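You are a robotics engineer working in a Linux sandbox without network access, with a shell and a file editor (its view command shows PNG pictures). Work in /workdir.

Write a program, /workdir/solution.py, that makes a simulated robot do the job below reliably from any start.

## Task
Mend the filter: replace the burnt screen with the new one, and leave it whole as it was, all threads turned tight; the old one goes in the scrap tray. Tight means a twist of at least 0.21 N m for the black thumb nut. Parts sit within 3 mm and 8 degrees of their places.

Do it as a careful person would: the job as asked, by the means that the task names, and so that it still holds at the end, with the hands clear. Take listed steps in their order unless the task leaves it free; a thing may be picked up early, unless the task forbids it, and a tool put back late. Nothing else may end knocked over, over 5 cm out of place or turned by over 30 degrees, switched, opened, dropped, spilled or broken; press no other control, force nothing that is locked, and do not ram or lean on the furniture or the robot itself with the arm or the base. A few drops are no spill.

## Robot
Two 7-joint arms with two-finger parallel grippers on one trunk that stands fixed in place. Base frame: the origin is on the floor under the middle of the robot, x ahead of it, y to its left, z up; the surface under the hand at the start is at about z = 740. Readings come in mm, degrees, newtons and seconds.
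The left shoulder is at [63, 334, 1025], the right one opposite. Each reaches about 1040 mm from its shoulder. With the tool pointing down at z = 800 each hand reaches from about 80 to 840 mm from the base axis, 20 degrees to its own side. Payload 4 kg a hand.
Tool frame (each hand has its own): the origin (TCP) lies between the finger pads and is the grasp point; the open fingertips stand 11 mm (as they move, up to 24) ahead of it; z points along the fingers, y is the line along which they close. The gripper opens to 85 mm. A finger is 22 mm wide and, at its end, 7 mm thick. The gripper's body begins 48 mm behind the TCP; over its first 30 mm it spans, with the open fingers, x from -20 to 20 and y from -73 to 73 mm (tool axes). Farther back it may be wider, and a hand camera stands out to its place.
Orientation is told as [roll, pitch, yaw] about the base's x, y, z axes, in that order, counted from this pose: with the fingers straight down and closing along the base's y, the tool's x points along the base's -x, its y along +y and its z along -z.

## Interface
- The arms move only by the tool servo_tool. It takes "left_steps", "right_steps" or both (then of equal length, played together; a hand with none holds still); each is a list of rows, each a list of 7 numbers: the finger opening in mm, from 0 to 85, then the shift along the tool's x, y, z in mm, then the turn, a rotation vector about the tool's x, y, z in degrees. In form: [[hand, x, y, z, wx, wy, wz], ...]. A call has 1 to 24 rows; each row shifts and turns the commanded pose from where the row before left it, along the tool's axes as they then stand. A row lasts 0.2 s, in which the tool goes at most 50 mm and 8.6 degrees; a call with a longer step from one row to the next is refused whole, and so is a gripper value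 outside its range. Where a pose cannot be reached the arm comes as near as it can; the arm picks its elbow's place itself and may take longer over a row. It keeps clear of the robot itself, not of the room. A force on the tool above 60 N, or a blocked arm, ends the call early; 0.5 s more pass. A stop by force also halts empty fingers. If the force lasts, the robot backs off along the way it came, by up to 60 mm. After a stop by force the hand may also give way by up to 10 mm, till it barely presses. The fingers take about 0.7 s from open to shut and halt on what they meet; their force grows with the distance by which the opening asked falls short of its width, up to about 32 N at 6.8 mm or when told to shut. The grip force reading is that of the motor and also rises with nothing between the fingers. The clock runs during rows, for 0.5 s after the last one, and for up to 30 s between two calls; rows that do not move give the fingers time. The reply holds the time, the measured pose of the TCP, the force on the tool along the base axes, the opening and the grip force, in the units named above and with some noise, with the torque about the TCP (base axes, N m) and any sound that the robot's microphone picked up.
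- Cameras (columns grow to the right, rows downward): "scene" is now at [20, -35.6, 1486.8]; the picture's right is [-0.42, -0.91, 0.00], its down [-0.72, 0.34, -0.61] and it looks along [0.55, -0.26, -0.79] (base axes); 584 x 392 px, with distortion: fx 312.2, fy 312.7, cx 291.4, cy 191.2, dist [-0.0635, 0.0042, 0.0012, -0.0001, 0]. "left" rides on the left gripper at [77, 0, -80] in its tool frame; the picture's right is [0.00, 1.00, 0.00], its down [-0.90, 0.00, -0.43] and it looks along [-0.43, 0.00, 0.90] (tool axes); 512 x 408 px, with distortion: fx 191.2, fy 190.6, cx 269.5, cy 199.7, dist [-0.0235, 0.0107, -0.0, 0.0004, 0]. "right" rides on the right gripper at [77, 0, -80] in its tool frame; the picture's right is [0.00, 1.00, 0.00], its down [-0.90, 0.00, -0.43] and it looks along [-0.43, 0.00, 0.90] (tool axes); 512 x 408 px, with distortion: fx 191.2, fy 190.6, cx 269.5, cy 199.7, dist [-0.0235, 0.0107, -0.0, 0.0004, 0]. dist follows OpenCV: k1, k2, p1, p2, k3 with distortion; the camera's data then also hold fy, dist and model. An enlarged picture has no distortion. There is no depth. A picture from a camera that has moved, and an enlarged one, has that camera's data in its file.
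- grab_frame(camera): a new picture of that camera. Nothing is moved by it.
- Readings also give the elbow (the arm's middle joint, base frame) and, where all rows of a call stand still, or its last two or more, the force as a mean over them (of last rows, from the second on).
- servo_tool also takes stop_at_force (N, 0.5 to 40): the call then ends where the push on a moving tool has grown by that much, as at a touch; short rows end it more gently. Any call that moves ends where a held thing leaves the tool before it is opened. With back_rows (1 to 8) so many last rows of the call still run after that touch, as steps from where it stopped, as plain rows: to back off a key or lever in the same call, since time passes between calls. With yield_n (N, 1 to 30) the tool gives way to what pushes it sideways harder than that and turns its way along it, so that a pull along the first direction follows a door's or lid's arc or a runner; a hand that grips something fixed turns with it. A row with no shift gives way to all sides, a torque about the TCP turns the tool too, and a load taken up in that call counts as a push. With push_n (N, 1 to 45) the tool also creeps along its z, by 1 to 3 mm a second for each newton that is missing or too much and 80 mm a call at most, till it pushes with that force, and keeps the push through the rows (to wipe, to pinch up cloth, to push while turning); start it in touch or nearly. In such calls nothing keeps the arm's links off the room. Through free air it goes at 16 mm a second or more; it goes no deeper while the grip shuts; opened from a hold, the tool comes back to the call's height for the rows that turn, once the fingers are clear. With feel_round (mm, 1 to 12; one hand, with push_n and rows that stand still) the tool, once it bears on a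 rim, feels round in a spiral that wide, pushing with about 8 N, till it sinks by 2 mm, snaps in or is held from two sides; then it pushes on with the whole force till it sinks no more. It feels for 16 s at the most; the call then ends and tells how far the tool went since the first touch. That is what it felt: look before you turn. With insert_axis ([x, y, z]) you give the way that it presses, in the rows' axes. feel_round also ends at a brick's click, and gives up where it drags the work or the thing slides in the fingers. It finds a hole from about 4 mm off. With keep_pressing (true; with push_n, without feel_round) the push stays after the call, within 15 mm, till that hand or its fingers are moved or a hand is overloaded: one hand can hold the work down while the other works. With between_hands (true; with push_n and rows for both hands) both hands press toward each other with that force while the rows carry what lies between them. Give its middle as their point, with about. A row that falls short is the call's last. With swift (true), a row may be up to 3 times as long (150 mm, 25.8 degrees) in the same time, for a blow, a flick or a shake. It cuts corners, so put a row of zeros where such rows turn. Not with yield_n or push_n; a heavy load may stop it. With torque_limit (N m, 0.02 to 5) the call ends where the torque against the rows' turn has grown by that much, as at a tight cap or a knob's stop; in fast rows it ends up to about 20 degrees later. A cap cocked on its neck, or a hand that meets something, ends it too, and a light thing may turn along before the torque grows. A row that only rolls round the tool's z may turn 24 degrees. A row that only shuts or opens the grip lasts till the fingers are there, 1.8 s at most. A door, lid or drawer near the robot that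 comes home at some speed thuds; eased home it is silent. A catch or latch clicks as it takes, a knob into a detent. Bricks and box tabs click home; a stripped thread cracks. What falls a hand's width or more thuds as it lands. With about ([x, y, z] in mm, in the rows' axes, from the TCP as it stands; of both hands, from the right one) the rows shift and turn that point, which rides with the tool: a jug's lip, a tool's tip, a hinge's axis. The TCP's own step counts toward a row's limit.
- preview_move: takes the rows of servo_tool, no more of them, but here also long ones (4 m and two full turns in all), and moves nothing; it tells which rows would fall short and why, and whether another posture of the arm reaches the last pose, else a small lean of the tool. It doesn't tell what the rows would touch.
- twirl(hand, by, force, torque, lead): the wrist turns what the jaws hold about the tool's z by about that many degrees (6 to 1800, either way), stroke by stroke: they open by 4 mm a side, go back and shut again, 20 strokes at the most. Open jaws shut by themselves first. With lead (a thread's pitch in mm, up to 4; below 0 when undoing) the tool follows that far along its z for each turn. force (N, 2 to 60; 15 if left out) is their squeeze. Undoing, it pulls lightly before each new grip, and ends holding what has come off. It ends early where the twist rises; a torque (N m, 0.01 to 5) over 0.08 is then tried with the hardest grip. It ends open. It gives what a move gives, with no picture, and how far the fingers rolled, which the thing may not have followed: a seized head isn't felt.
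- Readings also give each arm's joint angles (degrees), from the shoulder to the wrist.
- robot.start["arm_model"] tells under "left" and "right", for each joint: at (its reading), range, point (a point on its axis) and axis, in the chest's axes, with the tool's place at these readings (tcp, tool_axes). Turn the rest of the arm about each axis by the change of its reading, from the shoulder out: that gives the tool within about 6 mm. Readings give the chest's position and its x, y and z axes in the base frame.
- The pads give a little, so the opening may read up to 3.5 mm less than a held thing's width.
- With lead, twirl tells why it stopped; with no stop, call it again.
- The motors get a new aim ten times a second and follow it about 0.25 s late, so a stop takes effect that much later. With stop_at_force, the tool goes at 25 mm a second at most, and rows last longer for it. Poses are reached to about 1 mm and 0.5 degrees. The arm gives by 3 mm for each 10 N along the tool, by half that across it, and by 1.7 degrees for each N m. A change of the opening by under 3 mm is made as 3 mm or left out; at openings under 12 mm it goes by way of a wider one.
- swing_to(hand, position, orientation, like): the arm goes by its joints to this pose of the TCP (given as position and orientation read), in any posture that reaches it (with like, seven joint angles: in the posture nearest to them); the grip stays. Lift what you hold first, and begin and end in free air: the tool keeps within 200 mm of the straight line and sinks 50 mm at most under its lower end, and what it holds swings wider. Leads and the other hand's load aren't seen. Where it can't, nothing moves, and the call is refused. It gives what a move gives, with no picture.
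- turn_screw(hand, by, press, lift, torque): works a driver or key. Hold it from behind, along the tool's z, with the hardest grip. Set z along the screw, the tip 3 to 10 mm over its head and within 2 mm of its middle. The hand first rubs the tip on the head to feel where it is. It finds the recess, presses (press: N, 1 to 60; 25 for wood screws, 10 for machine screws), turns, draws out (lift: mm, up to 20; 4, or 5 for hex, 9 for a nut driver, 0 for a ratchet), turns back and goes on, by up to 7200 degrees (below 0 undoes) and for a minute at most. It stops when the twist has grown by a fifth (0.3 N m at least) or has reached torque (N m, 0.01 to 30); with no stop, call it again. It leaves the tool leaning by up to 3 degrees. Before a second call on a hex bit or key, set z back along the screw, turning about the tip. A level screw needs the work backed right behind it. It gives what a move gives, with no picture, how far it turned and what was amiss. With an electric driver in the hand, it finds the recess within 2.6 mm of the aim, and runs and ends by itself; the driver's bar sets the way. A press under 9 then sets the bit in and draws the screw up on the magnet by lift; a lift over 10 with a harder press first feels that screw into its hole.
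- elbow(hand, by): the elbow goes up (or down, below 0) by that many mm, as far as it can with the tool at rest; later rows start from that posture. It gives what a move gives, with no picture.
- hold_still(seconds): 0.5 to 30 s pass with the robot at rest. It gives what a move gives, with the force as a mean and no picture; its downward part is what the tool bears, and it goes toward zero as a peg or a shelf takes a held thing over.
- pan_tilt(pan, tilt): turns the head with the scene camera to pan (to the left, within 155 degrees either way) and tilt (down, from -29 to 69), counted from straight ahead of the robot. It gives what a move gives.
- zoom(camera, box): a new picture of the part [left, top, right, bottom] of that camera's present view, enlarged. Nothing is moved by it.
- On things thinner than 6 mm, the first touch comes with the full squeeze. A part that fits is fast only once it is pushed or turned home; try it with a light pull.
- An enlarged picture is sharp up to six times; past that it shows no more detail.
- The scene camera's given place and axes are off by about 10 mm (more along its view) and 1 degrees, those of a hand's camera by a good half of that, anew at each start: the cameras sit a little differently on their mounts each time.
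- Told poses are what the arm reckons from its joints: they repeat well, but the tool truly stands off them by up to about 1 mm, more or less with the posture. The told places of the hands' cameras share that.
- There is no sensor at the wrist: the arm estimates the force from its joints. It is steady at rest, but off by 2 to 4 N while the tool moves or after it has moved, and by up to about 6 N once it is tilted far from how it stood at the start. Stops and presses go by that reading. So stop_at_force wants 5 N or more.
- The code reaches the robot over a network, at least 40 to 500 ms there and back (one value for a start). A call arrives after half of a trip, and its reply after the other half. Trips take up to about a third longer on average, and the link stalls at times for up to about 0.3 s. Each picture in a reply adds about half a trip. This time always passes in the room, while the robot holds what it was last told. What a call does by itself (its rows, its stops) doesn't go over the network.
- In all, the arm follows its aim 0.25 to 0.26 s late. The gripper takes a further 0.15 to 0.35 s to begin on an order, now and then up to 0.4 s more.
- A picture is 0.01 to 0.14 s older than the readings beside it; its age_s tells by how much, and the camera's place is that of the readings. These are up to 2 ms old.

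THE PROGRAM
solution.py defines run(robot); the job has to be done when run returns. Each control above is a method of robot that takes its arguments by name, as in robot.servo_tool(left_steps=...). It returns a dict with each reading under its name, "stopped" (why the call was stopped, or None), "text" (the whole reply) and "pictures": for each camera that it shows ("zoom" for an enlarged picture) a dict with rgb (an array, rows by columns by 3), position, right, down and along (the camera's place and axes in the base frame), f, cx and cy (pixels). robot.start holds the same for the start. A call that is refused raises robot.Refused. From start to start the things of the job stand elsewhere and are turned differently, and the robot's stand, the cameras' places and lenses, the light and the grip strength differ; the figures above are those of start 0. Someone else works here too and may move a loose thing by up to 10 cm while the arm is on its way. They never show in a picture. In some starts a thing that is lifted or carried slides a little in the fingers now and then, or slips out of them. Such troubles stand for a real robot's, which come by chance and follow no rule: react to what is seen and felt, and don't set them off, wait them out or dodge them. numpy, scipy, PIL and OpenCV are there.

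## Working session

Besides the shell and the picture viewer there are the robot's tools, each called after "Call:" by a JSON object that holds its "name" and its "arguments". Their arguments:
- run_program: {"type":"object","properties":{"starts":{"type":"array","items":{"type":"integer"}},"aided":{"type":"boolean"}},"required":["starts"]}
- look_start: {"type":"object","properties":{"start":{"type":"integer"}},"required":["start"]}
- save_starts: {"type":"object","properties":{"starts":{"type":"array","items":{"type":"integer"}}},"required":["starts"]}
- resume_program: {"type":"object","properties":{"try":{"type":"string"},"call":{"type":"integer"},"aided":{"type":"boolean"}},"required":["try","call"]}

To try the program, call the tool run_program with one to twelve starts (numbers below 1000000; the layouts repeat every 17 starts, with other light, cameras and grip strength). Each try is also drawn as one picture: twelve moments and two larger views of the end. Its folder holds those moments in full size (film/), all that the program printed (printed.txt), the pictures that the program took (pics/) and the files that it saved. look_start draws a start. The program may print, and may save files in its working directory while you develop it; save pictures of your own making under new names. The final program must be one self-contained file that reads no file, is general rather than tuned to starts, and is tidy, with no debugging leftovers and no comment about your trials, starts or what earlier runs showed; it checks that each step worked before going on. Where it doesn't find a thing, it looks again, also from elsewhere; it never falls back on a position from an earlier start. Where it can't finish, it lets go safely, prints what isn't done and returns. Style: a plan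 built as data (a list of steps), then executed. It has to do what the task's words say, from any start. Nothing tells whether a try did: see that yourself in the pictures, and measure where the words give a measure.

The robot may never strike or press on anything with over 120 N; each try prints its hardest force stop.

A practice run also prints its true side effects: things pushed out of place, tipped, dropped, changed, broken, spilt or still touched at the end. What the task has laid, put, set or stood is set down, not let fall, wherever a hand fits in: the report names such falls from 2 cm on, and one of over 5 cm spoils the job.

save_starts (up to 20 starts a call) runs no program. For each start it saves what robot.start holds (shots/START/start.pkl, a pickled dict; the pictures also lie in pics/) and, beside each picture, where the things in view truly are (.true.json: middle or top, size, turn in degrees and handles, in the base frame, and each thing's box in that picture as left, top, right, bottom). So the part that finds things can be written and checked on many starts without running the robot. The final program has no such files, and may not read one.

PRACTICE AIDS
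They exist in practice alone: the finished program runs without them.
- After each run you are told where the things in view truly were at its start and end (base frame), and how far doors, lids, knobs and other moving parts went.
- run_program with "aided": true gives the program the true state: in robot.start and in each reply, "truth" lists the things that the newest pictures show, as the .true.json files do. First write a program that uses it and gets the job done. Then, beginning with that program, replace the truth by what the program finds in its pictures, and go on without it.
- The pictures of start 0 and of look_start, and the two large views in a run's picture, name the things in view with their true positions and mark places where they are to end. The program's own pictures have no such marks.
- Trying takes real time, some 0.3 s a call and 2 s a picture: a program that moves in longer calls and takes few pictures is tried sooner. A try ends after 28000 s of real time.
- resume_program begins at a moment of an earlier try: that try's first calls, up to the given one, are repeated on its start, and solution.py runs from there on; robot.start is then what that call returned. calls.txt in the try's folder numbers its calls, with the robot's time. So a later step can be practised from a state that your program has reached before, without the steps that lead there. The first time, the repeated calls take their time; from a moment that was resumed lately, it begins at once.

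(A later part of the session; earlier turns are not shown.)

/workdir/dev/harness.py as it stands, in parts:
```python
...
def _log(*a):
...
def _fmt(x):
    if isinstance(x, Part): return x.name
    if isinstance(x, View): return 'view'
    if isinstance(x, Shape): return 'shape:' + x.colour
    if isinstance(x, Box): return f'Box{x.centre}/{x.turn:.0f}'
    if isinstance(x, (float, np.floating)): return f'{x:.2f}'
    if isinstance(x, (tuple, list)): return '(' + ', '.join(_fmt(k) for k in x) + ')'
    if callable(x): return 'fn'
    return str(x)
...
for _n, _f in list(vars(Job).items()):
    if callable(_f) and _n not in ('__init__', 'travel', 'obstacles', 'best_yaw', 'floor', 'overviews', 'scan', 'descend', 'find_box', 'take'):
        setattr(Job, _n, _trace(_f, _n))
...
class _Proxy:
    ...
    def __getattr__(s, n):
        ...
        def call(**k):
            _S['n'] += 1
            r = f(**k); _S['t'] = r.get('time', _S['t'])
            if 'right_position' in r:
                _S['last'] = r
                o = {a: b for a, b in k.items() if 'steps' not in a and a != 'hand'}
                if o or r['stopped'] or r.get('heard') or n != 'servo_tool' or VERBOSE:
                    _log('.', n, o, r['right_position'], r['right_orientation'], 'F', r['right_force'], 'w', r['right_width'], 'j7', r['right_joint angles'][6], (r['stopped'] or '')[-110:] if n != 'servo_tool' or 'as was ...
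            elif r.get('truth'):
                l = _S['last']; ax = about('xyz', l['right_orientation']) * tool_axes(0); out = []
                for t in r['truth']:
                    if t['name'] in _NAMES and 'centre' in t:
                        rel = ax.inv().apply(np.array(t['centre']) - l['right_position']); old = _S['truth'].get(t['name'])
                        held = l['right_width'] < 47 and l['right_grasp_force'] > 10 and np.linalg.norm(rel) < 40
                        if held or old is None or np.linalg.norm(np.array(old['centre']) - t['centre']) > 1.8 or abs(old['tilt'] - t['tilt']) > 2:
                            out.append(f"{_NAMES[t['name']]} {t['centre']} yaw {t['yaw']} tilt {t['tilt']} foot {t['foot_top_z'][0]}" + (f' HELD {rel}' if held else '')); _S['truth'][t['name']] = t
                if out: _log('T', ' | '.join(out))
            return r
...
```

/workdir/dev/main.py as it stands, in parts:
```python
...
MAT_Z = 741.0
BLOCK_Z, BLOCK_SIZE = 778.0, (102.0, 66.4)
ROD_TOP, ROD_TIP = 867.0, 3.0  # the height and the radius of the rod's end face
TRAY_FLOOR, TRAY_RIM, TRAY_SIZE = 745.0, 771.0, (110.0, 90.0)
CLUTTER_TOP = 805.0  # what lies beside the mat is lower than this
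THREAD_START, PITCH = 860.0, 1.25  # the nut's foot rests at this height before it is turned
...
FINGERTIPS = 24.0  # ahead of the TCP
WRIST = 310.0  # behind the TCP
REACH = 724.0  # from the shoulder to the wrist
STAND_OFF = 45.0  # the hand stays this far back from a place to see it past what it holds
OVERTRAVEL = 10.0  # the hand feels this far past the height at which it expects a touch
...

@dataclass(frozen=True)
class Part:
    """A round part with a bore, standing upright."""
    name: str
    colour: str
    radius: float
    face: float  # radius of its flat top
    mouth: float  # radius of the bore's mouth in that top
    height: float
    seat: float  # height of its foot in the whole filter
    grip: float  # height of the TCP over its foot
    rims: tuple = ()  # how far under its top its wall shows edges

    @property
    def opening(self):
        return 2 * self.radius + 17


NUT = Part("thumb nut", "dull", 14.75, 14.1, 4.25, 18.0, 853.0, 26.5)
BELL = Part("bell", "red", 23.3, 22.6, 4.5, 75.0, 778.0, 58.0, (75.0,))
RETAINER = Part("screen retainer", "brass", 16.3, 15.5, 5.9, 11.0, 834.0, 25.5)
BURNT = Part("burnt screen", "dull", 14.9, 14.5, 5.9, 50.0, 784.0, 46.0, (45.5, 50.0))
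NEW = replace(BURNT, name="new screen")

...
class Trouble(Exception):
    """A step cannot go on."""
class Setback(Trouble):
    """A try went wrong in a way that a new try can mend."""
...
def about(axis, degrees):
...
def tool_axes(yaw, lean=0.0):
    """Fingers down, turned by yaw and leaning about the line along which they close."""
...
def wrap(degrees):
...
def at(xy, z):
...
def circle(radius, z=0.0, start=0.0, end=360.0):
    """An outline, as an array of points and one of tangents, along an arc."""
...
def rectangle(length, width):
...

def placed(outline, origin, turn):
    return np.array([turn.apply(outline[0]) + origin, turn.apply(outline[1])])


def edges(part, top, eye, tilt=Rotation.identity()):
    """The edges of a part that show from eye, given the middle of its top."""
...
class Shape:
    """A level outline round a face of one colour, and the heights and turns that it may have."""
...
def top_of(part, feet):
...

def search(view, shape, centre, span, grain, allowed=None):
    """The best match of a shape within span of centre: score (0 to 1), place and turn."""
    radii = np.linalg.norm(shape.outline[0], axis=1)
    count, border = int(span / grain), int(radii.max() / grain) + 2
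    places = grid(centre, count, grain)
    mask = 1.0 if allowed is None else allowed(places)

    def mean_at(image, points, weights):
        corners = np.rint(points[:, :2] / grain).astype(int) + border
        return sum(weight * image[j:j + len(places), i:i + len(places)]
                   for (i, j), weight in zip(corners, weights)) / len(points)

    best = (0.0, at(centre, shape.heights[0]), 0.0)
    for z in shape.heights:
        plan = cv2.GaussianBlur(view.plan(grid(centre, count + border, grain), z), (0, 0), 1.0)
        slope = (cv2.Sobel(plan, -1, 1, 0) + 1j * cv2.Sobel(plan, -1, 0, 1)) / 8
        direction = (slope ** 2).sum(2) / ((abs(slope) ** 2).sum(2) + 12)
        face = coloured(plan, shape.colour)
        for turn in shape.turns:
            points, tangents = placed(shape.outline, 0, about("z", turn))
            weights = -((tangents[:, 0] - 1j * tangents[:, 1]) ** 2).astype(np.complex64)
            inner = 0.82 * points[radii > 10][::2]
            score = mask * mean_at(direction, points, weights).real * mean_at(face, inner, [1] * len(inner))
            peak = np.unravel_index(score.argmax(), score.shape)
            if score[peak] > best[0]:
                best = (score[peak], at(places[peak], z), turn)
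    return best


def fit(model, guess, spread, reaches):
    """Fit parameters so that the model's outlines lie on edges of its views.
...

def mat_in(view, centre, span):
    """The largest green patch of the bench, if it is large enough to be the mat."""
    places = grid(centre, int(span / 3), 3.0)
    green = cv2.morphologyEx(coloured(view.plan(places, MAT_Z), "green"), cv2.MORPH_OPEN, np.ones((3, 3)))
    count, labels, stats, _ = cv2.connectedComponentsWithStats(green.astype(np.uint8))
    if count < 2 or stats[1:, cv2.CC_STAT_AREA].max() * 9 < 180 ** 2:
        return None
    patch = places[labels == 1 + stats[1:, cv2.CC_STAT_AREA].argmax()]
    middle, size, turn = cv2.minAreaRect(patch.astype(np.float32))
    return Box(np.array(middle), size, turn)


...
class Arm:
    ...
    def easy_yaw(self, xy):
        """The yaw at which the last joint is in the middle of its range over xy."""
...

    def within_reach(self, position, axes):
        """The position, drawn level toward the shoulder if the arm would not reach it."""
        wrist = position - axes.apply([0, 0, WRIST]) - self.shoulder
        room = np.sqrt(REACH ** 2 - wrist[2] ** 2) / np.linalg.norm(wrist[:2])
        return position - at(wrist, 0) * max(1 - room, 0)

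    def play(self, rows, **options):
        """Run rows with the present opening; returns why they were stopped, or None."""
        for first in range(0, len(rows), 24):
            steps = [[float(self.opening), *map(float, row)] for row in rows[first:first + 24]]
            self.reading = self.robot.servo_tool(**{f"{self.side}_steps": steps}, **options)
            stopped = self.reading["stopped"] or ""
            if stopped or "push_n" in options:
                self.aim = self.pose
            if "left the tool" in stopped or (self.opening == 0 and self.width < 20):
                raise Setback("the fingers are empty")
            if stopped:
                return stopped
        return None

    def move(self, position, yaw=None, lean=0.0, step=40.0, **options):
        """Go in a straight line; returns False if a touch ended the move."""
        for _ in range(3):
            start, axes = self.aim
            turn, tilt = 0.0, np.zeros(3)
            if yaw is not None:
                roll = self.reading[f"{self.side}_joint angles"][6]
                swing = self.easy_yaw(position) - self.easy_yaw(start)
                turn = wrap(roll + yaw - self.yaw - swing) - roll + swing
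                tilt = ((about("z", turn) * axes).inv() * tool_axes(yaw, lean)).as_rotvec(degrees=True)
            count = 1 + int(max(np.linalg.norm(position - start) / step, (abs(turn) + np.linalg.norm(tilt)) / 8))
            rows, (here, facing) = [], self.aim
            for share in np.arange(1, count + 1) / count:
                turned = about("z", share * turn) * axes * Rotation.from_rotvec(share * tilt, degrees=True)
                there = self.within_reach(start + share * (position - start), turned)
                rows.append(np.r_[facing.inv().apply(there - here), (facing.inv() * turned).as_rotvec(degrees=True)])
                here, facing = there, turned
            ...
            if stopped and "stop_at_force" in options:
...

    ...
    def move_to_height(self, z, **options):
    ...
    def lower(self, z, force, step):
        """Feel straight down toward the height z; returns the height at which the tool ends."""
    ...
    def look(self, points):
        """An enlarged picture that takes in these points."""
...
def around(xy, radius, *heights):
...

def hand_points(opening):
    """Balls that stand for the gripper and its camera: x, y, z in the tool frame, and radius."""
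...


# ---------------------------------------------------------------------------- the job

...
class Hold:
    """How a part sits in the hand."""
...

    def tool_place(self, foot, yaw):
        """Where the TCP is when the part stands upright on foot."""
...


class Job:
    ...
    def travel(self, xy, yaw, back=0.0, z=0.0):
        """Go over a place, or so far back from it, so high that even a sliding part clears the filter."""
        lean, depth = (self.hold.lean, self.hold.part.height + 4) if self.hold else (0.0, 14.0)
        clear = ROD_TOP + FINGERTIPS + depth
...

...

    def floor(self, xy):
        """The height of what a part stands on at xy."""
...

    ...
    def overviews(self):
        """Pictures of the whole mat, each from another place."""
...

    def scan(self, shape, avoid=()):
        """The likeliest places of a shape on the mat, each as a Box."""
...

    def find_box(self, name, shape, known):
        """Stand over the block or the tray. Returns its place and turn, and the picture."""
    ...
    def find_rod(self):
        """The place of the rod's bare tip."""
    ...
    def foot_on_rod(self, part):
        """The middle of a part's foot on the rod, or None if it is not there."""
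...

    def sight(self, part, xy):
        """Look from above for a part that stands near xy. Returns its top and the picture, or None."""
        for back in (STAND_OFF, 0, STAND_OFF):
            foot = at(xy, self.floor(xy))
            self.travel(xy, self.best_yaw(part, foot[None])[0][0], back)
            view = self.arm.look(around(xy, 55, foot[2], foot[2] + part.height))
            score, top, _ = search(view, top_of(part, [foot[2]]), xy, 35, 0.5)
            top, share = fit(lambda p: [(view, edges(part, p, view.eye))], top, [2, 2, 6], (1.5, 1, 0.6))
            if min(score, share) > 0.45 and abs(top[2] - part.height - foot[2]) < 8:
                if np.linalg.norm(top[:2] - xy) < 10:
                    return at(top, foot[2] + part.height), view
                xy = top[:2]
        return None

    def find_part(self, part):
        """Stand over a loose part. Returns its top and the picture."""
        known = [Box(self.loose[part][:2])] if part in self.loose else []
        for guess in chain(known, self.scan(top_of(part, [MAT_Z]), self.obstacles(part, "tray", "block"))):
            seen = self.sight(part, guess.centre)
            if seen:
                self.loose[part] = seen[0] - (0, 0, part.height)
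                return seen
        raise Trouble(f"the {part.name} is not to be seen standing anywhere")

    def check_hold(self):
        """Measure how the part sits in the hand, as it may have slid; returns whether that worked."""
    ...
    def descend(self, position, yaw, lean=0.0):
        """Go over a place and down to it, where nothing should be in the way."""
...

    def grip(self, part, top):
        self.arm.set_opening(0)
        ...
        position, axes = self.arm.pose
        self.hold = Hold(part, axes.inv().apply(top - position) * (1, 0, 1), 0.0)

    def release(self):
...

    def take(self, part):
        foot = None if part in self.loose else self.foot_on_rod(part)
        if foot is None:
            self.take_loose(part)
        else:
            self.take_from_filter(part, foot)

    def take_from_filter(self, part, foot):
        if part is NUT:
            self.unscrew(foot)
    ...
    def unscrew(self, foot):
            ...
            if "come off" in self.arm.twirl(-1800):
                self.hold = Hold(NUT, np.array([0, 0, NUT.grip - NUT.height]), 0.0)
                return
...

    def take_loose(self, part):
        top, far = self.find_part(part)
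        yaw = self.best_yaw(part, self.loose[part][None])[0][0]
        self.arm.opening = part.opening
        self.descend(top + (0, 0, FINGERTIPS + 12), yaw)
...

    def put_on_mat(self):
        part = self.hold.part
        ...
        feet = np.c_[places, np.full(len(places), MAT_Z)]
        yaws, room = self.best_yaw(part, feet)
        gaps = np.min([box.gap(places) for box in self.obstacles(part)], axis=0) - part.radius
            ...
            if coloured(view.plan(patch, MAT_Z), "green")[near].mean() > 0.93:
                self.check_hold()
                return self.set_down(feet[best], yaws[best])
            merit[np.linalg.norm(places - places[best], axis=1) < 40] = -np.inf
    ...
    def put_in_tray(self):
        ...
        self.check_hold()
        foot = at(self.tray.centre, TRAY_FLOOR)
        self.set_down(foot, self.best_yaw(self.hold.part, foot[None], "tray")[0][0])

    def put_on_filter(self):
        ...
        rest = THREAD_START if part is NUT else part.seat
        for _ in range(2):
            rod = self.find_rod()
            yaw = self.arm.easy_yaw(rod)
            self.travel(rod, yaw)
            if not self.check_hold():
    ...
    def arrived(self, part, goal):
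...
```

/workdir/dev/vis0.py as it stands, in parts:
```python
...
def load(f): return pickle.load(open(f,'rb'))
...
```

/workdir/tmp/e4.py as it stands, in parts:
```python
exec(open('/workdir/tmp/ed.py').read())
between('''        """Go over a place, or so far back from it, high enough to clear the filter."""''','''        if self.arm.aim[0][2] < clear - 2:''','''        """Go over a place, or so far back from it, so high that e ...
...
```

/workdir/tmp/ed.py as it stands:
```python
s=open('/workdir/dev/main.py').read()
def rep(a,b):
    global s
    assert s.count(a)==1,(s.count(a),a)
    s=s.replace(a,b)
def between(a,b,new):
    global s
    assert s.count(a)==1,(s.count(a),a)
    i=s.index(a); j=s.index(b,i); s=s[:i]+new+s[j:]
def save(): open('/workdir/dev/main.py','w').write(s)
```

View /workdir/tmp/m.png

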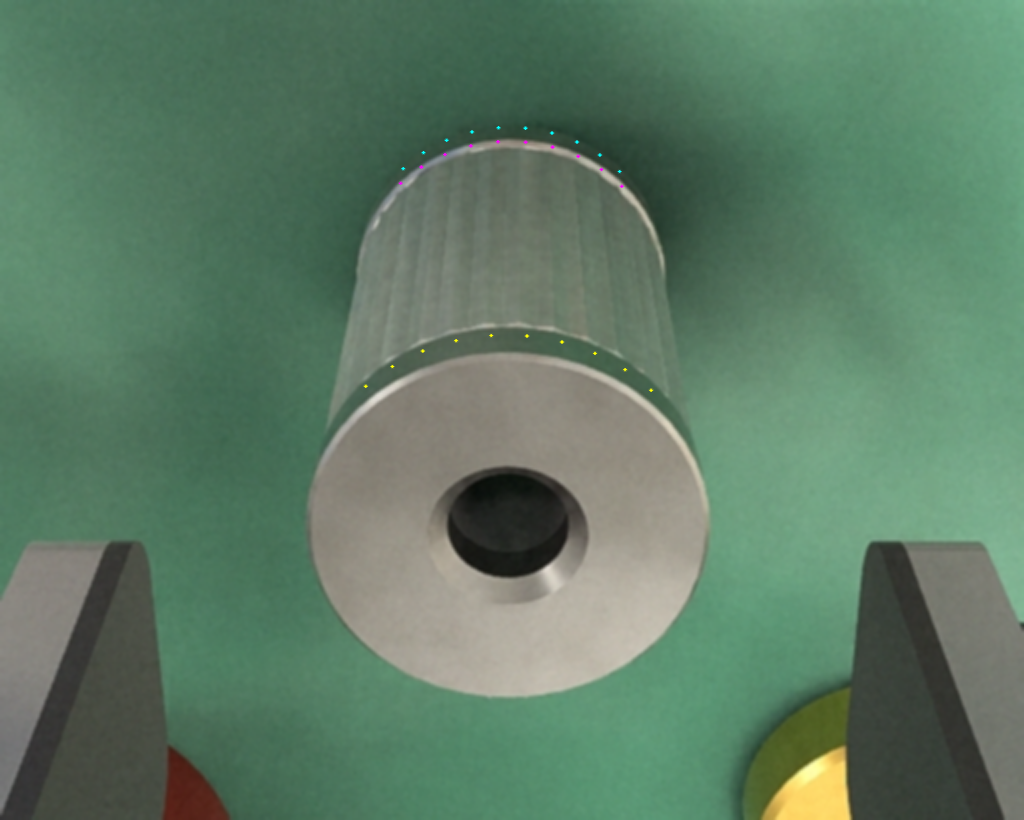

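```bash
cd /workdir && python tmp/rv.py 1 011_start1 122 125 135 143; python - <<'E'
import cv2
im=cv2.imread('/workdir/tmp/m.png'); w=im.shape[1]//2
import numpy as np
cv2.imwrite('/workdir/tmp/m.png',np.vstack([im[:,:w],im[:,w:]]))
E
```

```text
(no output)
```

View /workdir/tmp/m.png

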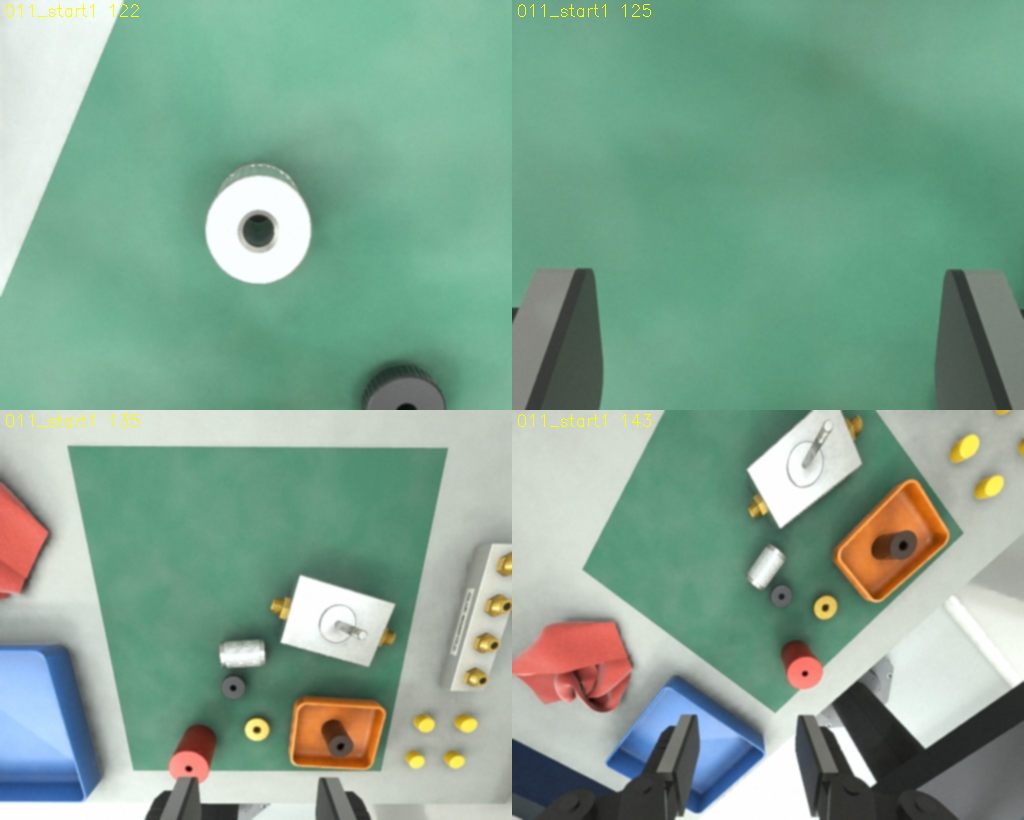

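```bash
cd /workdir && cp dev/main.py dev/main_v1.py && cat > tmp/mv.py <<'E'
import re,glob,numpy as np
for d in sorted(glob.glob('runs/0[01][019]_start*')):
    last={}
    for l in open(d+'/log.txt'):
        if ' T ' not in l: continue
        for m in re.finditer(r'(\w+) \[(.*?)\] yaw (\S+) tilt (\d+) foot (\S+)( HELD)?',l):
            p=np.array(m[2].split(','),float); n=m[1]
            if n in last and not m[6] and float(m[5])<746 and last[n][1]<746 and np.linalg.norm(p-last[n][0])>8:
                print(d[5:],n,last[n][0][:2],p[:2],'by',round(np.linalg.norm((p-last[n][0])[:2])),'from shoulder',round(np.linalg.norm(last[n][0][:2]-(63,-334))),round(np.linalg.norm(p[:2]-(63,-334))),'tilt',m[4])
            last[n]=(p,float(m[5]))
E
python tmp/mv.py; ls shots | head -20; grep -n "calibrate_at\|fit fn" runs/011_start1/log.txt | head -3 | cut -c1-300;  grep "#12[3-6] " runs/011_start1/log.txt | head -3 | cut -c1-150; sed -n 122,127p runs/011_start1/calls.txt
```

```text
010_start15 new [597.  23.] [541.  -8.] by 64 from shoulder 642 579 tilt 0
010_start2 nut [ 601. -127.] [650. -76.] by 71 from shoulder 576 641 tilt 0
010_start4 new [606. -15.] [562. -23.] by 45 from shoulder 630 588 tilt 0
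010_start8 new [512. -30.] [ 568. -102.] by 91 from shoulder 542 556 tilt 0
011_start1 new [673. -42.] [ 680. -138.] by 96 from shoulder 676 647 tilt 90
011_start10 new [553.  29.] [498.  34.] by 55 from shoulder 610 570 tilt 0
011_start22 nut [541. -54.] [622. -18.] by 89 from shoulder 554 642 tilt 0
011_start26 ring [ 621. -226.] [ 701. -247.] by 83 from shoulder 568 644 tilt 0
011_start3 ring [571.  27.] [484.   5.] by 90 from shoulder 623 541 tilt 0
011_start6 new [535.  23.] [591.  13.] by 57 from shoulder 592 632 tilt 0
0
1
10
11
12
13
14
15
16
2
3
4
5
6
7
8
9
6:   8.8 #4    > calibrate_at Box[ 718. -239.]/76
14:  23.3 #16    < fit fn, [  -0.48    1.6     4.14    0.01    0.24   -0.2   715.81 -238.03   76.  ], [4.  4.  8.  0.5 0.5 0.5 3.  3. -> ([  -0.27    1.67    4.97    0.14    0.22   -0.28  715.77 -238.46   75.28], 0.78)
15:  23.3 #16   < calibrate_at  -> True
 396.4 #124   . servo_tool {'stop_at_force': 9} [673.2, -42.0, 826.4] [0.0, -0.2, -150.0] F [0.2, 1.2, -1.2] w 46.4 j7 5.0   
 396.4 #125   T new [680.0, -138.0, 756.0] yaw -177.0 tilt 90 foot 741.0
 396.4 #125   < search view, shape:dull, [672.97 -42.43 791.  ], 10, 0.40 -> (0.00, [672.97 -42.43 791.  ], 0.00)
122 391.2 s zoom
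123 392.4 s servo_tool
124 396.4 s servo_tool
125 396.4 s zoom
126 397.3 s servo_tool
127 398.9 s servo_tool
```

```bash
cd /workdir && cat > tmp/e5.py <<'E'
exec(open('/workdir/tmp/ed.py').read())
rep('''def placed(outline, origin, turn):''','''def flank(radius, angle, length):
    """A line along the wall of a cylinder that stands about the origin."""
    points = np.c_[np.full(16, radius), np.zeros(16), np.linspace(-0.45, 0.45, 16) * length]
    return placed([points, np.tile([0, 0, 1], (16, 1))], 0, about("z", angle))


def placed(outline, origin, turn):''')
rep('''@dataclass
class Box:''','''def lying_edges(part, middle, heading, eye):
    """The edges of a part on its side that show from eye, given the heading of its axis."""
    tilt = about("z", heading) * about("y", 90)
    x, y, _ = tilt.inv().apply(eye - middle)
    graze = np.degrees(np.arccos(part.radius / np.hypot(x, y)))
    outline = np.hstack([line for side in (-1, 1) for line in (
        flank(part.radius, side * graze, part.height), circle(part.radius, side * part.height / 2, -60, 60))])
    return placed(outline, middle, tilt * about("z", np.degrees(np.arctan2(y, x))))


@dataclass
class Box:''')
rep('''def search(view, shape, centre''','''def side_of(part, floor):
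    outline = rectangle(part.height, 2 * part.radius)
    return Shape(outline, part.colour, (floor + part.radius,), tuple(range(0, 180, 6)))


def search(view, shape, centre''')
rep('''def mat_in(view, centre, span):''','''@dataclass
class Sighting:
    """A loose part in a picture."""
    view: View
    place: np.ndarray  # on the floor under its middle
    heading: float = None  # of its axis, if it lies on its side


def standing_in(view, part, place):
    score, top, _ = search(view, top_of(part, [place[2]]), place, 35, 0.5)
    top, share = fit(lambda p: [(view, edges(part, p, view.eye))], top, [2, 2, 6], (1.5, 1, 0.6))
    found = min(score, share) > 0.45 and abs(top[2] - part.height - place[2]) < 8
    return Sighting(view, at(top, place[2])) if found else None


def lying_in(view, part, place):
    score, middle, turn = search(view, side_of(part, place[2]), place, 35, 1.0)
    pose, share = fit(lambda p: [(view, lying_edges(part, at(p, middle[2]), p[2], view.eye))],
                      [*middle[:2], turn], [3, 3, 5], (2, 1.5, 1))
    return Sighting(view, at(pose, place[2]), pose[2]) if min(score, share) > 0.5 else None


def mat_in(view, centre, span):''')
between('''    def within_reach(self, position, axes):''','''    def play(self''','''    def overreach(self, positions, axes):
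        """The level shift by which each position lies beyond the arm's reach."""
        wrist = positions - axes.apply([0, 0, WRIST]) - self.shoulder
        level = wrist * (1, 1, 0)
        share = np.sqrt(REACH ** 2 - wrist[..., 2:] ** 2) / np.linalg.norm(level, axis=-1, keepdims=True)
        return level * np.maximum(1 - share, 0)

''')
rep('''                there = self.within_reach(start + share * (position - start), turned)
''','''                there = start + share * (position - start)
                there -= self.overreach(there, turned)
''')
between('''def hand_points(opening):''','''# ---------------------------------------------------------------------------- the job''','''def hand_balls(opening):
    """Balls that stand for the gripper, its camera and the wrist: x, y, z in the tool frame, and radius."""
    half = opening / 2
    side = np.array([[0, half + 3, 12, 12], [0, half + 14, -5, 14], [0, half + 22, -25, 16], [0, 55, -45, 22],
                     [0, 15, -70, 28], [77, 15, -80, 25], [0, 0, -115, 40], [0, 0, -175, 42], [0, 0, -240, 46]])
    return np.vstack([side, side * (1, -1, 1, 1), [0, 0, -WRIST, 60]])


def lowest_grip(lean):
    """The height of the TCP at which the leaning fingers just clear the floor."""
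    return FINGERTIPS * np.cos(np.radians(lean)) + 11 * abs(np.sin(np.radians(lean))) + 1.5


''')
rep('''    def tool_place(self, foot, yaw):''','''    @classmethod
    def planned(cls, part, lean=0.0):
        rise = part.height - max(part.grip, lowest_grip(lean))
        return cls(part, tool_axes(0, lean).inv().apply([0, 0, rise]), lean)

    def tool_place(self, foot, yaw):''')
between('''        lean, depth = (self.hold.lean''','''    def floor(self, xy):''','''        clear = ROD_TOP + FINGERTIPS + (self.hold.part.height + 4 if self.hold else 14)
        if self.arm.aim[0][2] < clear - 2:
            self.arm.move_to_height(clear, step=25)
        self.arm.move(at(xy, max(z, clear)) - tool_axes(yaw).apply([back, 0, 0]), yaw, step=30)

    def obstacles(self, part):
        """What is on the mat besides a part."""
        others = [Box(foot[:2], radius=other.radius, top=foot[2] + other.height)
                  for other, foot in self.loose.items() if other is not part]
        stack = Box(self.block.centre, radius=BELL.radius, top=THREAD_START + NUT.height)
        return others + [stack, replace(self.block, size=(PORT_SPAN, BLOCK_SIZE[1])), self.tray]

    def room(self, part, positions, yaw, lean):
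        """For each place of the TCP: how far the hand stays from other things, less any overreach."""
        axes, balls = tool_axes(yaw, lean), hand_balls(part.opening)
        points = positions[:, None] + axes.apply(balls[:, :3])
        walls = [(abs(box.gap(points)) if box is self.tray else box.gap(points), box.top)
                 for box in self.obstacles(part)] + [(15 - self.mat.gap(points), CLUTTER_TOP)]
        gaps = [np.where(points[..., 2] > top, np.hypot(np.maximum(gap, 0), points[..., 2] - top), gap)
                for gap, top in walls]
        room = np.minimum((np.min(gaps, axis=0) - balls[:, 3]).min(1), 25)
        return room - 5 * np.linalg.norm(self.arm.overreach(positions, axes), axis=1)

    def best_yaw(self, hold, feet):
        """For each place of a part's foot: the roomiest yaw to hold it with, and that room."""
        easy = self.arm.easy_yaw(feet.mean(0))
        yaws = 15.0 * (round(easy / 15) + np.arange(-8, 9))
        room = np.array([self.room(hold.part, hold.tool_place(feet, yaw), yaw, hold.lean)
                         - 0.02 * abs(wrap(yaw - self.yaws.get(hold.part, easy))) for yaw in yaws])
        return yaws[room.argmax(0)], room.max(0)

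''')
rep('''BLOCK_Z, BLOCK_SIZE = 778.0, (102.0, 66.4)
''','''BLOCK_Z, BLOCK_SIZE = 778.0, (102.0, 66.4)
PORT_SPAN = 140.0  # the block's length with its two ports
''')
between('''    def scan(self, shape, avoid=()):''','''    def find_box(self''','''    def scan(self, *shapes, avoid=()):
        """The likeliest places of shapes on the mat, each as a Box."""
        avoid = list(avoid)

        def allowed(xy):
            return np.all([self.mat.gap(xy) < 40] + [box.gap(xy) > 0 for box in avoid], axis=0)

        for view in self.overviews():
            for shape in shapes:
                grain = 1.0 if len(shape.turns) == 1 else 2.0
                score, place, turn = search(view, shape, self.mat.centre, max(self.mat.size) / 2 + 40, grain, allowed)
                if score > 0.3:
                    yield Box(place[:2], turn=turn)
                    avoid.append(Box(place[:2], radius=12))

''')
between('''    def sight(self, part, xy):''','''    def check_hold(self):''','''    def sight(self, part, xy):
        """Look from above for a loose part near xy. Returns a Sighting, or None."""
        for back in (STAND_OFF, 0, STAND_OFF):
            place = at(xy, self.floor(xy))
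            self.travel(xy, self.best_yaw(Hold.planned(part), place[None])[0][0], back)
            view = self.arm.look(around(xy, 55, place[2], place[2] + part.height))
            seen = standing_in(view, part, place) or lying_in(view, part, place)
            if seen and np.linalg.norm(seen.place[:2] - xy) < 10:
                return seen
            if seen:
                xy = seen.place[:2]
        return None

    def find_part(self, part):
        """Stand over a loose part, wherever it has got to. Returns a Sighting."""
        known = [Box(self.loose[part][:2])] if part in self.loose else []
        shapes = top_of(part, [MAT_Z]), side_of(part, MAT_Z), top_of(part, [BLOCK_Z])
        for guess in chain(known, self.scan(*shapes, avoid=self.obstacles(part)[:-2])):
            seen = self.sight(part, guess.centre)
            if seen:
                self.loose[part] = seen.place
                return seen
        raise Trouble(f"the {part.name} is not to be seen")

''')
rep('''    def grip(self, part, top):''','''    def grip(self, part, top, lean=0.0):''')
rep('''* (1, 0, 1), 0.0)''','''* (1, 0, 1), lean)''')
between('''    def take(self, part):''','''    def take_from_filter(''','''    def take(self, part):
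        foot = None if part in self.loose else self.foot_on_rod(part)
        if foot is not None:
            return self.take_from_filter(part, foot)
        seen = self.find_part(part)
        self.arm.opening = part.opening
        return self.take_standing(part, seen) if seen.heading is None else self.take_lying(part, seen)

''')
rep('''Hold(NUT, np.array([0, 0, NUT.grip - NUT.height]), 0.0)''','''Hold.planned(NUT)''')
between('''    def take_loose(self, part):''','''    def put_on_mat(self):''','''    def take_standing(self, part, seen):
        """Grip a part from above; the hand leans only if it does not reach the part otherwise."""
        easy = self.arm.easy_yaw(seen.place)
        for lean in (0, 15, 30):
            hold = Hold.planned(part, lean)
            if not self.arm.overreach(hold.tool_place(seen.place, easy), tool_axes(easy, lean)).any():
                break
        yaw = self.best_yaw(hold, seen.place[None])[0][0]
        top = seen.place + (0, 0, part.height)
        self.descend(top + (0, 0, FINGERTIPS + 12), yaw, lean)
        near = self.arm.look(around(top, part.radius + 12, top[2], seen.place[2]))
        score, again, _ = search(near, top_of(part, [seen.place[2]]), top, 10, 0.4)
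        if score < 0.4 or np.linalg.norm(again - top) > 3:
            raise Setback(f"the {part.name} is not where it was")
        top, _ = fit(lambda p: [(view, edges(part, p, view.eye)) for view in (seen.view, near)],
                     top, [2, 2, 1], (1.5, 1, 0.6))
        self.descend(hold.tool_place(at(top, seen.place[2]), yaw), yaw, lean)
        self.grip(part, top, lean)

    def take_lying(self, part, seen):
        """Grip a fallen part with a leaning hand, so that a quarter turn of the wrist will stand it up."""
        grips = []
        for heading in (seen.heading, seen.heading + 180):
            ahead = about("z", heading).apply([1, 0, 0])
            top = seen.place + ahead * part.height / 2 + (0, 0, part.radius)
            for yaw, lean, upright in ((heading + 180, -30, 60), (heading + 180, -20, 70), (heading, 60, -30)):
                inset = min(part.height - lowest_grip(upright) - 2, 14)
                position = at(top - inset * ahead, seen.place[2] + max(part.radius, lowest_grip(lean)))
                strain = max(abs(wrap(yaw - self.arm.easy_yaw(position))) - 110, 0)
                merit = self.room(part, position[None], yaw, lean)[0] - strain - 0.1 * abs(upright - 60)
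                grips.append((merit, position, yaw, lean, top, upright))
        _, position, yaw, lean, top, upright = max(grips, key=lambda grip: grip[0])
        self.travel(position, yaw)
        self.descend(position, yaw, lean)
        self.grip(part, top, upright)

    def set_down(self, foot, yaw):
        """Stand the held part on foot and let go."""
        part = self.hold.part
        self.arm.move(at(self.hold.tool_place(foot, yaw), self.arm.aim[0][2]), yaw, self.hold.lean)
        self.check_hold()
        place = self.hold.tool_place(foot, yaw)
        self.descend(place + (0, 0, 8), yaw, self.hold.lean)
        if self.arm.lower(place[2] - OVERTRAVEL, force=6, step=1.5) < place[2] - OVERTRAVEL + 2:
            raise Setback(f"the {part.name} meets no ground")
        self.release()
        self.loose[part], self.yaws[part] = foot, yaw
        self.arm.move_to_height(foot[2] + part.height + FINGERTIPS + 12, step=20)

''')
rep('''self.best_yaw(part, feet)''','''self.best_yaw(self.hold, feet)''')
rep('''                self.check_hold()
                return self.set_down''','''                return self.set_down''')
rep('''        self.check_hold()
        foot = at(self.tray.centre''','''        foot = at(self.tray.centre''')
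rep('''self.best_yaw(self.hold.part, foot[None], "tray")''','''self.best_yaw(self.hold, foot[None])''')
rep('''        for _ in range(2):
            rod = self.find_rod()''','''        for _ in range(2):
            if abs(self.hold.lean) > 8:
                break
            rod = self.find_rod()''')
rep('''        self.find_part(part)
        return True
''','''        seen = self.find_part(part)
        return goal == "mat" or self.tray.gap(seen.place) < 0
''')
save()
E
python tmp/e5.py
cat > dev/stage.py <<'E'

# ----- staging for resumed tries
def _job(robot, start, mount, block, tray, mat, loose):
    class R:
        def __getattr__(s, n): return first if n == 'start' else getattr(robot, n)
    first = pickle.load(open(f'/workdir/shots/{start}/start.pkl', 'rb'))
    job = Job(R()); a = job.arm
    a.reading = robot.hold_still(seconds=0.5); a.aim = a.pose; a.mount = np.array(mount); a.opening = 50
    job.block = Box(np.array(block[:2]), BLOCK_SIZE, block[2], top=BLOCK_Z); job.tray = Box(np.array(tray[:2]), TRAY_SIZE, tray[2], top=TRAY_RIM)
    job.mat = mat; job.loose = {p: np.array(v, float) for p, v in loose.items()}
    return job
def _job1(robot):
    job = _job(robot, 1, [-0.27, 1.67, 4.97, 0.14, 0.22, -0.28], [715.8, -238.4, 75.3], [579, -256, 87], Box(np.array([690, -155.5]), (340, 340)),
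               {NEW: [673, -42, 741], NUT: [640, -126, 741], RETAINER: [581, -155, 741], BELL: [561, -76, 741], BURNT: [579, -255, 745]})
    job.mat = mat_in(next(job.overviews()), job.mat.centre, 260); _log('mat', job.mat)
    return job
VERBOSE = True
E
cat > dev/t1.py <<'E'
def _run(robot):
    job = _job1(robot)
    job.take(NEW)
    job.arm.move_to_height(860)
    p = job.arm.pose[0]; job.arm.look(around(p, 50, p[2] - 30, p[2] + 30))
    job.put_on_mat()
    job.arrived(NEW, 'mat')
E
sed -i "s/'descend', 'find_box', 'take')/'descend', 'find_box', 'take', 'room')/; s/^    if isinstance(x, Shape)/    if isinstance(x, Sighting): return f'seen{x.place}\/{x.heading}'\n    if isinstance(x, Shape)/" dev/harness.py
sed -i "s/'j7', r\['right_joint angles'\]\[6\]/'j', r['right_joint angles'][3:]/" dev/harness.py
cat dev/main.py dev/harness.py dev/stage.py dev/t1.py > solution.py; python -c "import solution"
cat > tmp/l.py <<'E'
exec(open('/workdir/tmp/rv.py').read().split("if __name__")[0])
import time
for n in (135,143):
    v=view('011_start1',n)
    for p in (NEW,NUT,BELL,RETAINER):
        t=time.time(); print(n,p.name,search(v,side_of(p,741),np.array([690,-155.5]),218,2.0),lying_in(v,p,np.array([675,-140,741.])) is not None,round(time.time()-t,1))
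E
python tmp/l.py
```

```text
135 new screen (np.float32(0.69036824), array([ 680. , -137.5,  755.9]), 96) True 0.2
135 thumb nut (np.float32(0.55604666), array([ 720.  , -285.5 ,  755.75]), 66) False 0.2
135 bell (np.float32(0.6925751), array([ 482. , -211.5,  764.3]), 0) False 0.2
135 screen retainer (np.float32(0.75569123), array([ 708. , -255.5,  757.3]), 162) False 0.1
143 new screen (np.float32(0.69548744), array([ 680. , -137.5,  755.9]), 96) True 0.1
143 thumb nut (np.float32(0.55166507), array([ 564.  , -269.5 ,  755.75]), 126) False 0.1
143 bell (np.float32(0.6452609), array([ 724. , -213.5,  764.3]), 162) False 0.2
143 screen retainer (np.float32(0.5340616), array([ 592. , -367.5,  757.3]), 0) False 0.1
```

Call:
{"name": "resume_program", "arguments": {"try": "011_start1", "call": 126, "aided": true}}

```text
start 1: the program ran to its end; ended at 429 s after 23 calls; force stops 0; side effects: gf nut is still touched; picture: runs/012_start1/film.png
truly, at the start (base frame, mm): glue filter base middle [716.0, -238.0, 804.0], turned -105.0 degrees; new screen middle [673.0, -42.0, 766.0], turned -82.0 degrees; filter bell middle [716.0, -238.0, 815.0], turned -105.0 degrees; black thumb nut middle [716.0, -238.0, 862.0], turned -105.0 degrees; scrap tray top [579.0, -256.0, 745.0], turned -93.0 degrees; yellow port cap middle [535.0, -375.0, 749.0], turned -90.0 degrees; yellow port cap middle [535.0, -430.0, 749.0], turned -90.0 degrees; yellow port cap middle [590.0, -375.0, 749.0], turned -90.0 degrees; yellow port cap middle [590.0, -430.0, 749.0], turned -90.0 degrees; scrap tray middle [579.0, -256.0, 756.0], turned -93.0 degrees; tub middle [590.0, 170.0, 765.0], turned -90.0 degrees; glue manifold middle [715.0, -405.0, 763.0],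 turned 180.0 degrees; towel middle [806.0, 153.0, 758.0], its own corners [[789.0, 156.0, 741.0], [780.0, 84.0, 743.0], [758.0, 94.0, 749.0], [826.0, 267.0, 741.0]], 24% lying open
truly, at the end (base frame, mm): glue filter base middle [716.0, -238.0, 804.0], turned -105.0 degrees; new screen middle [678.0, -138.0, 755.0], turned 1.0 degrees; screen retainer middle [581.0, -155.0, 746.0], turned -38.0 degrees; filter bell middle [561.0, -76.0, 778.0], turned -98.0 degrees; black thumb nut middle [643.0, -127.0, 753.0], turned -126.0 degrees; burnt screen middle [579.0, -255.0, 770.0], turned -68.0 degrees; scrap tray top [579.0, -256.0, 745.0], turned -93.0 degrees; scrap tray middle [579.0, -256.0, 756.0], turned -93.0 degrees; yellow port cap middle [590.0, -375.0, 749.0], turned -90.0 degrees; glue manifold middle [715.0, -405.0, 763.0], turned 180.0 degrees; yellow port cap middle [535.0, -375.0, 749.0], turned -90.0 degrees; test record slip middle [525.0, 440.0, 881.0], its own corners [[475.0, 474.0, 880.0], [475.0, 406.0, 881.0], [575.0, 406.0, 880.0], [575.0, 474.0, 880.0]], 100% lying open; towel middle [806.0, 153.0, 758.0], its own corners [[789.0, 156.0, 741.0], [780.0, 84.0, 743.0], [758.0, 94.0, 749.0], [826.0, 267.0, 741.0]], 24% lying open; tub middle [590.0, 170.0, 765.0], turned -90.0 degrees; yellow port cap middle [590.0, -430.0, 749.0], turned -90.0 degrees; test record slip middle [529.0, 512.0, 881.0], its own corners [[479.0, 546.0, 880.0], [479.0, 478.0, 880.0], [579.0, 478.0, 880.0], [579.0, 546.0, 880.0]], 100% lying open
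         ~~~~^^^^^^^^^^^^^^^
  File "solution.py", line 1084, in _run
    job.take(NEW)
    ~~~~~~~~^^^^^
  File "solution.py", line 724, in take
    return self.take_standing(part, seen) if seen.heading is None else self.take_lying(part, seen)
                                                                       ~~~~~~~~~~~~~~~^^^^^^^^^^^^
  File "solution.py", line 1015, in w
    try: r = fn(*a, **k)
             ~~^^^^^^^^^
  File "solution.py", line 781, in take_lying
    self.descend(position, yaw, lean)
    ~~~~~~~~~~~~^^^^^^^^^^^^^^^^^^^^^
  File "solution.py", line 701, in descend
    raise Setback("something is in the hand's way")
<run_path>.Setback: something is in the hand's way
```

```bash
cd /workdir && grep -v "^ *File\|^    [a-z~^]" runs/012_start1/log.txt | cut -c1-210 | tail -32 | head -24; python tmp/rv.py 1 012_start1 $(python -c "
import pickle;print(*[l[0] for l in pickle.load(open('runs/012_start1/looks.pkl','rb'))][-1:])"); python - <<'E'
import cv2,glob,numpy as np
a=cv2.imread('/workdir/tmp/m.png')[:,:512]; f=cv2.imread('/workdir/runs/012_start1/film.png'); print(f.shape, sorted(glob.glob('/workdir/runs/012_start1/film/*'))[-3:])
b=cv2.imread(sorted(glob.glob('/workdir/runs/012_start1/film/*'))[-1]); b=cv2.resize(b,None,fx=408/b.shape[0],fy=408/b.shape[0])
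cv2.imwrite('/workdir/tmp/m.png',np.hstack([a,b]))
E
```

```text
 411.6 #14    < fit fn, (631.00, -121.50, 150), (3, 3, 5), (2, 1.50, 1) -> ([ 631.23 -120.73  150.41], 0.11)
 412.9 #15    . servo_tool {} [599.5, -154.5, 904.0] [-0.1, 0.1, -119.8] F [1.1, -0.1, -0.3] w 50.5 j [71.8, 5.3, 66.5, 38.6]   
 412.9 #16    < search view, shape:dull, [ 599.  -154.5  741. ], 35, 0.50 -> (0.12, [ 589.5 -145.5  791. ], 0.00)
 412.9 #16    < fit fn, [ 589.5 -145.5  791. ], (2, 2, 6), (1.50, 1, 0.60) -> ([ 589.39 -145.23  790.64], 0.25)
 412.9 #16    < search view, shape:dull, [ 599.  -154.5  741. ], 35, 1.00 -> (0.15, [ 629.  -123.5  755.9], 156)
 412.9 #16    < fit fn, (629.00, -123.50, 156), (3, 3, 5), (2, 1.50, 1) -> ([ 628.01 -120.62  157.93], 0.13)
 414.3 #17    . servo_tool {} [576.7, -193.5, 905.3] [0.1, -0.2, -120.3] F [-0.2, -0.5, -0.6] w 50.5 j [79.7, 5.5, 62.9, 40.7]   
 414.3 #18    < search view, shape:dull, [ 599.  -154.5  741. ], 35, 0.50 -> (0.33, [ 634. -127.  791.], 0.00)
 414.3 #18    < fit fn, [ 634. -127.  791.], (2, 2, 6), (1.50, 1, 0.60) -> ([ 633.58 -126.37  787.73], 0.20)
 414.3 #18    < search view, shape:dull, [ 599.  -154.5  741. ], 35, 1.00 -> (0.21, [ 631.  -121.5  755.9], 150)
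 414.3 #18    < fit fn, (631.00, -121.50, 150), (3, 3, 5), (2, 1.50, 1) -> ([ 631.72 -120.52  150.15], 0.11)
 414.3 #18   < search view, shape:dull, [ 690.  -155.5], 217.00, 2.00, fn -> (0.73, [ 680.  -137.5  755.9], 96)
 414.3 #18   > sight new screen, [ 680.  -137.5]
 417.3 #19    . servo_tool {} [636.9, -125.7, 905.2] [0.0, -0.1, 164.9] F [0.0, 0.9, -2.5] w 50.5 j [59.6, -8.1, 73.3, -29.7]   
 417.3 #20    < search view, shape:dull, [ 680.  -137.5  741. ], 35, 0.50 -> (0.26, [ 650. -130.  791.], 0.00)
 417.3 #20    < fit fn, [ 650. -130.  791.], (2, 2, 6), (1.50, 1, 0.60) -> ([ 649.81 -130.37  788.3 ], 0.34)
 417.3 #20    < search view, shape:dull, [ 680.  -137.5  741. ], 35, 1.00 -> (0.60, [ 679.  -137.5  755.9], 96)
 417.3 #20    < fit fn, (679.00, -137.50, 96), (3, 3, 5), (2, 1.50, 1) -> ([ 679.65 -137.81   93.64], 0.78)
 417.3 #20   < sight  -> seen[ 679.65 -137.81  741.  ]/93.63787576220815
 417.3 #20  < find_part  -> seen[ 679.65 -137.81  741.  ]/93.63787576220815
 417.3 #20  > take_lying new screen, seen[ 679.65 -137.81  741.  ]/93.63787576220815
 421.1 #21   . servo_tool {} [678.5, -127.1, 904.9] [-0.2, 0.0, -86.3] F [0.3, -0.3, -0.2] w 46.4 j [45.2, 10.7, 80.5, 70.8]   
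 422.8 #22   . servo_tool {} [678.5, -125.9, 905.5] [0.0, -30.1, -86.4] F [2.5, 2.0, -1.8] w 46.4 j [21.9, 26.5, 102.4, 66.3]   
 429.1 #23   . servo_tool {'stop_at_force': 9} [682.3, -129.8, 775.3] [0.3, -30.3, -86.6] F [3.4, 2.4, 0.3] w 46.7 j [31.6, 26.1, 87.9, 59.1] TOUCH  
(1000, 1280, 3) ['/workdir/runs/012_start1/film/09_350s.png', '/workdir/runs/012_start1/film/10_388s.png', '/workdir/runs/012_start1/film/11_429s.png']Traceback (most recent call last):
  File "<stdin>", line 4, in <module>
    return _nx.concatenate(arrs, 1, dtype=dtype, casting=casting)
           ~~~~~~~~~~~~~~~^^^^^^^^^^^^^^^^^^^^^^^^^^^^^^^^^^^^^^^
ValueError: all the input array dimensions except for the concatenation axis must match exactly, but along dimension 0, the array at index 0 has size 410 and the array at index 1 has size 408
```

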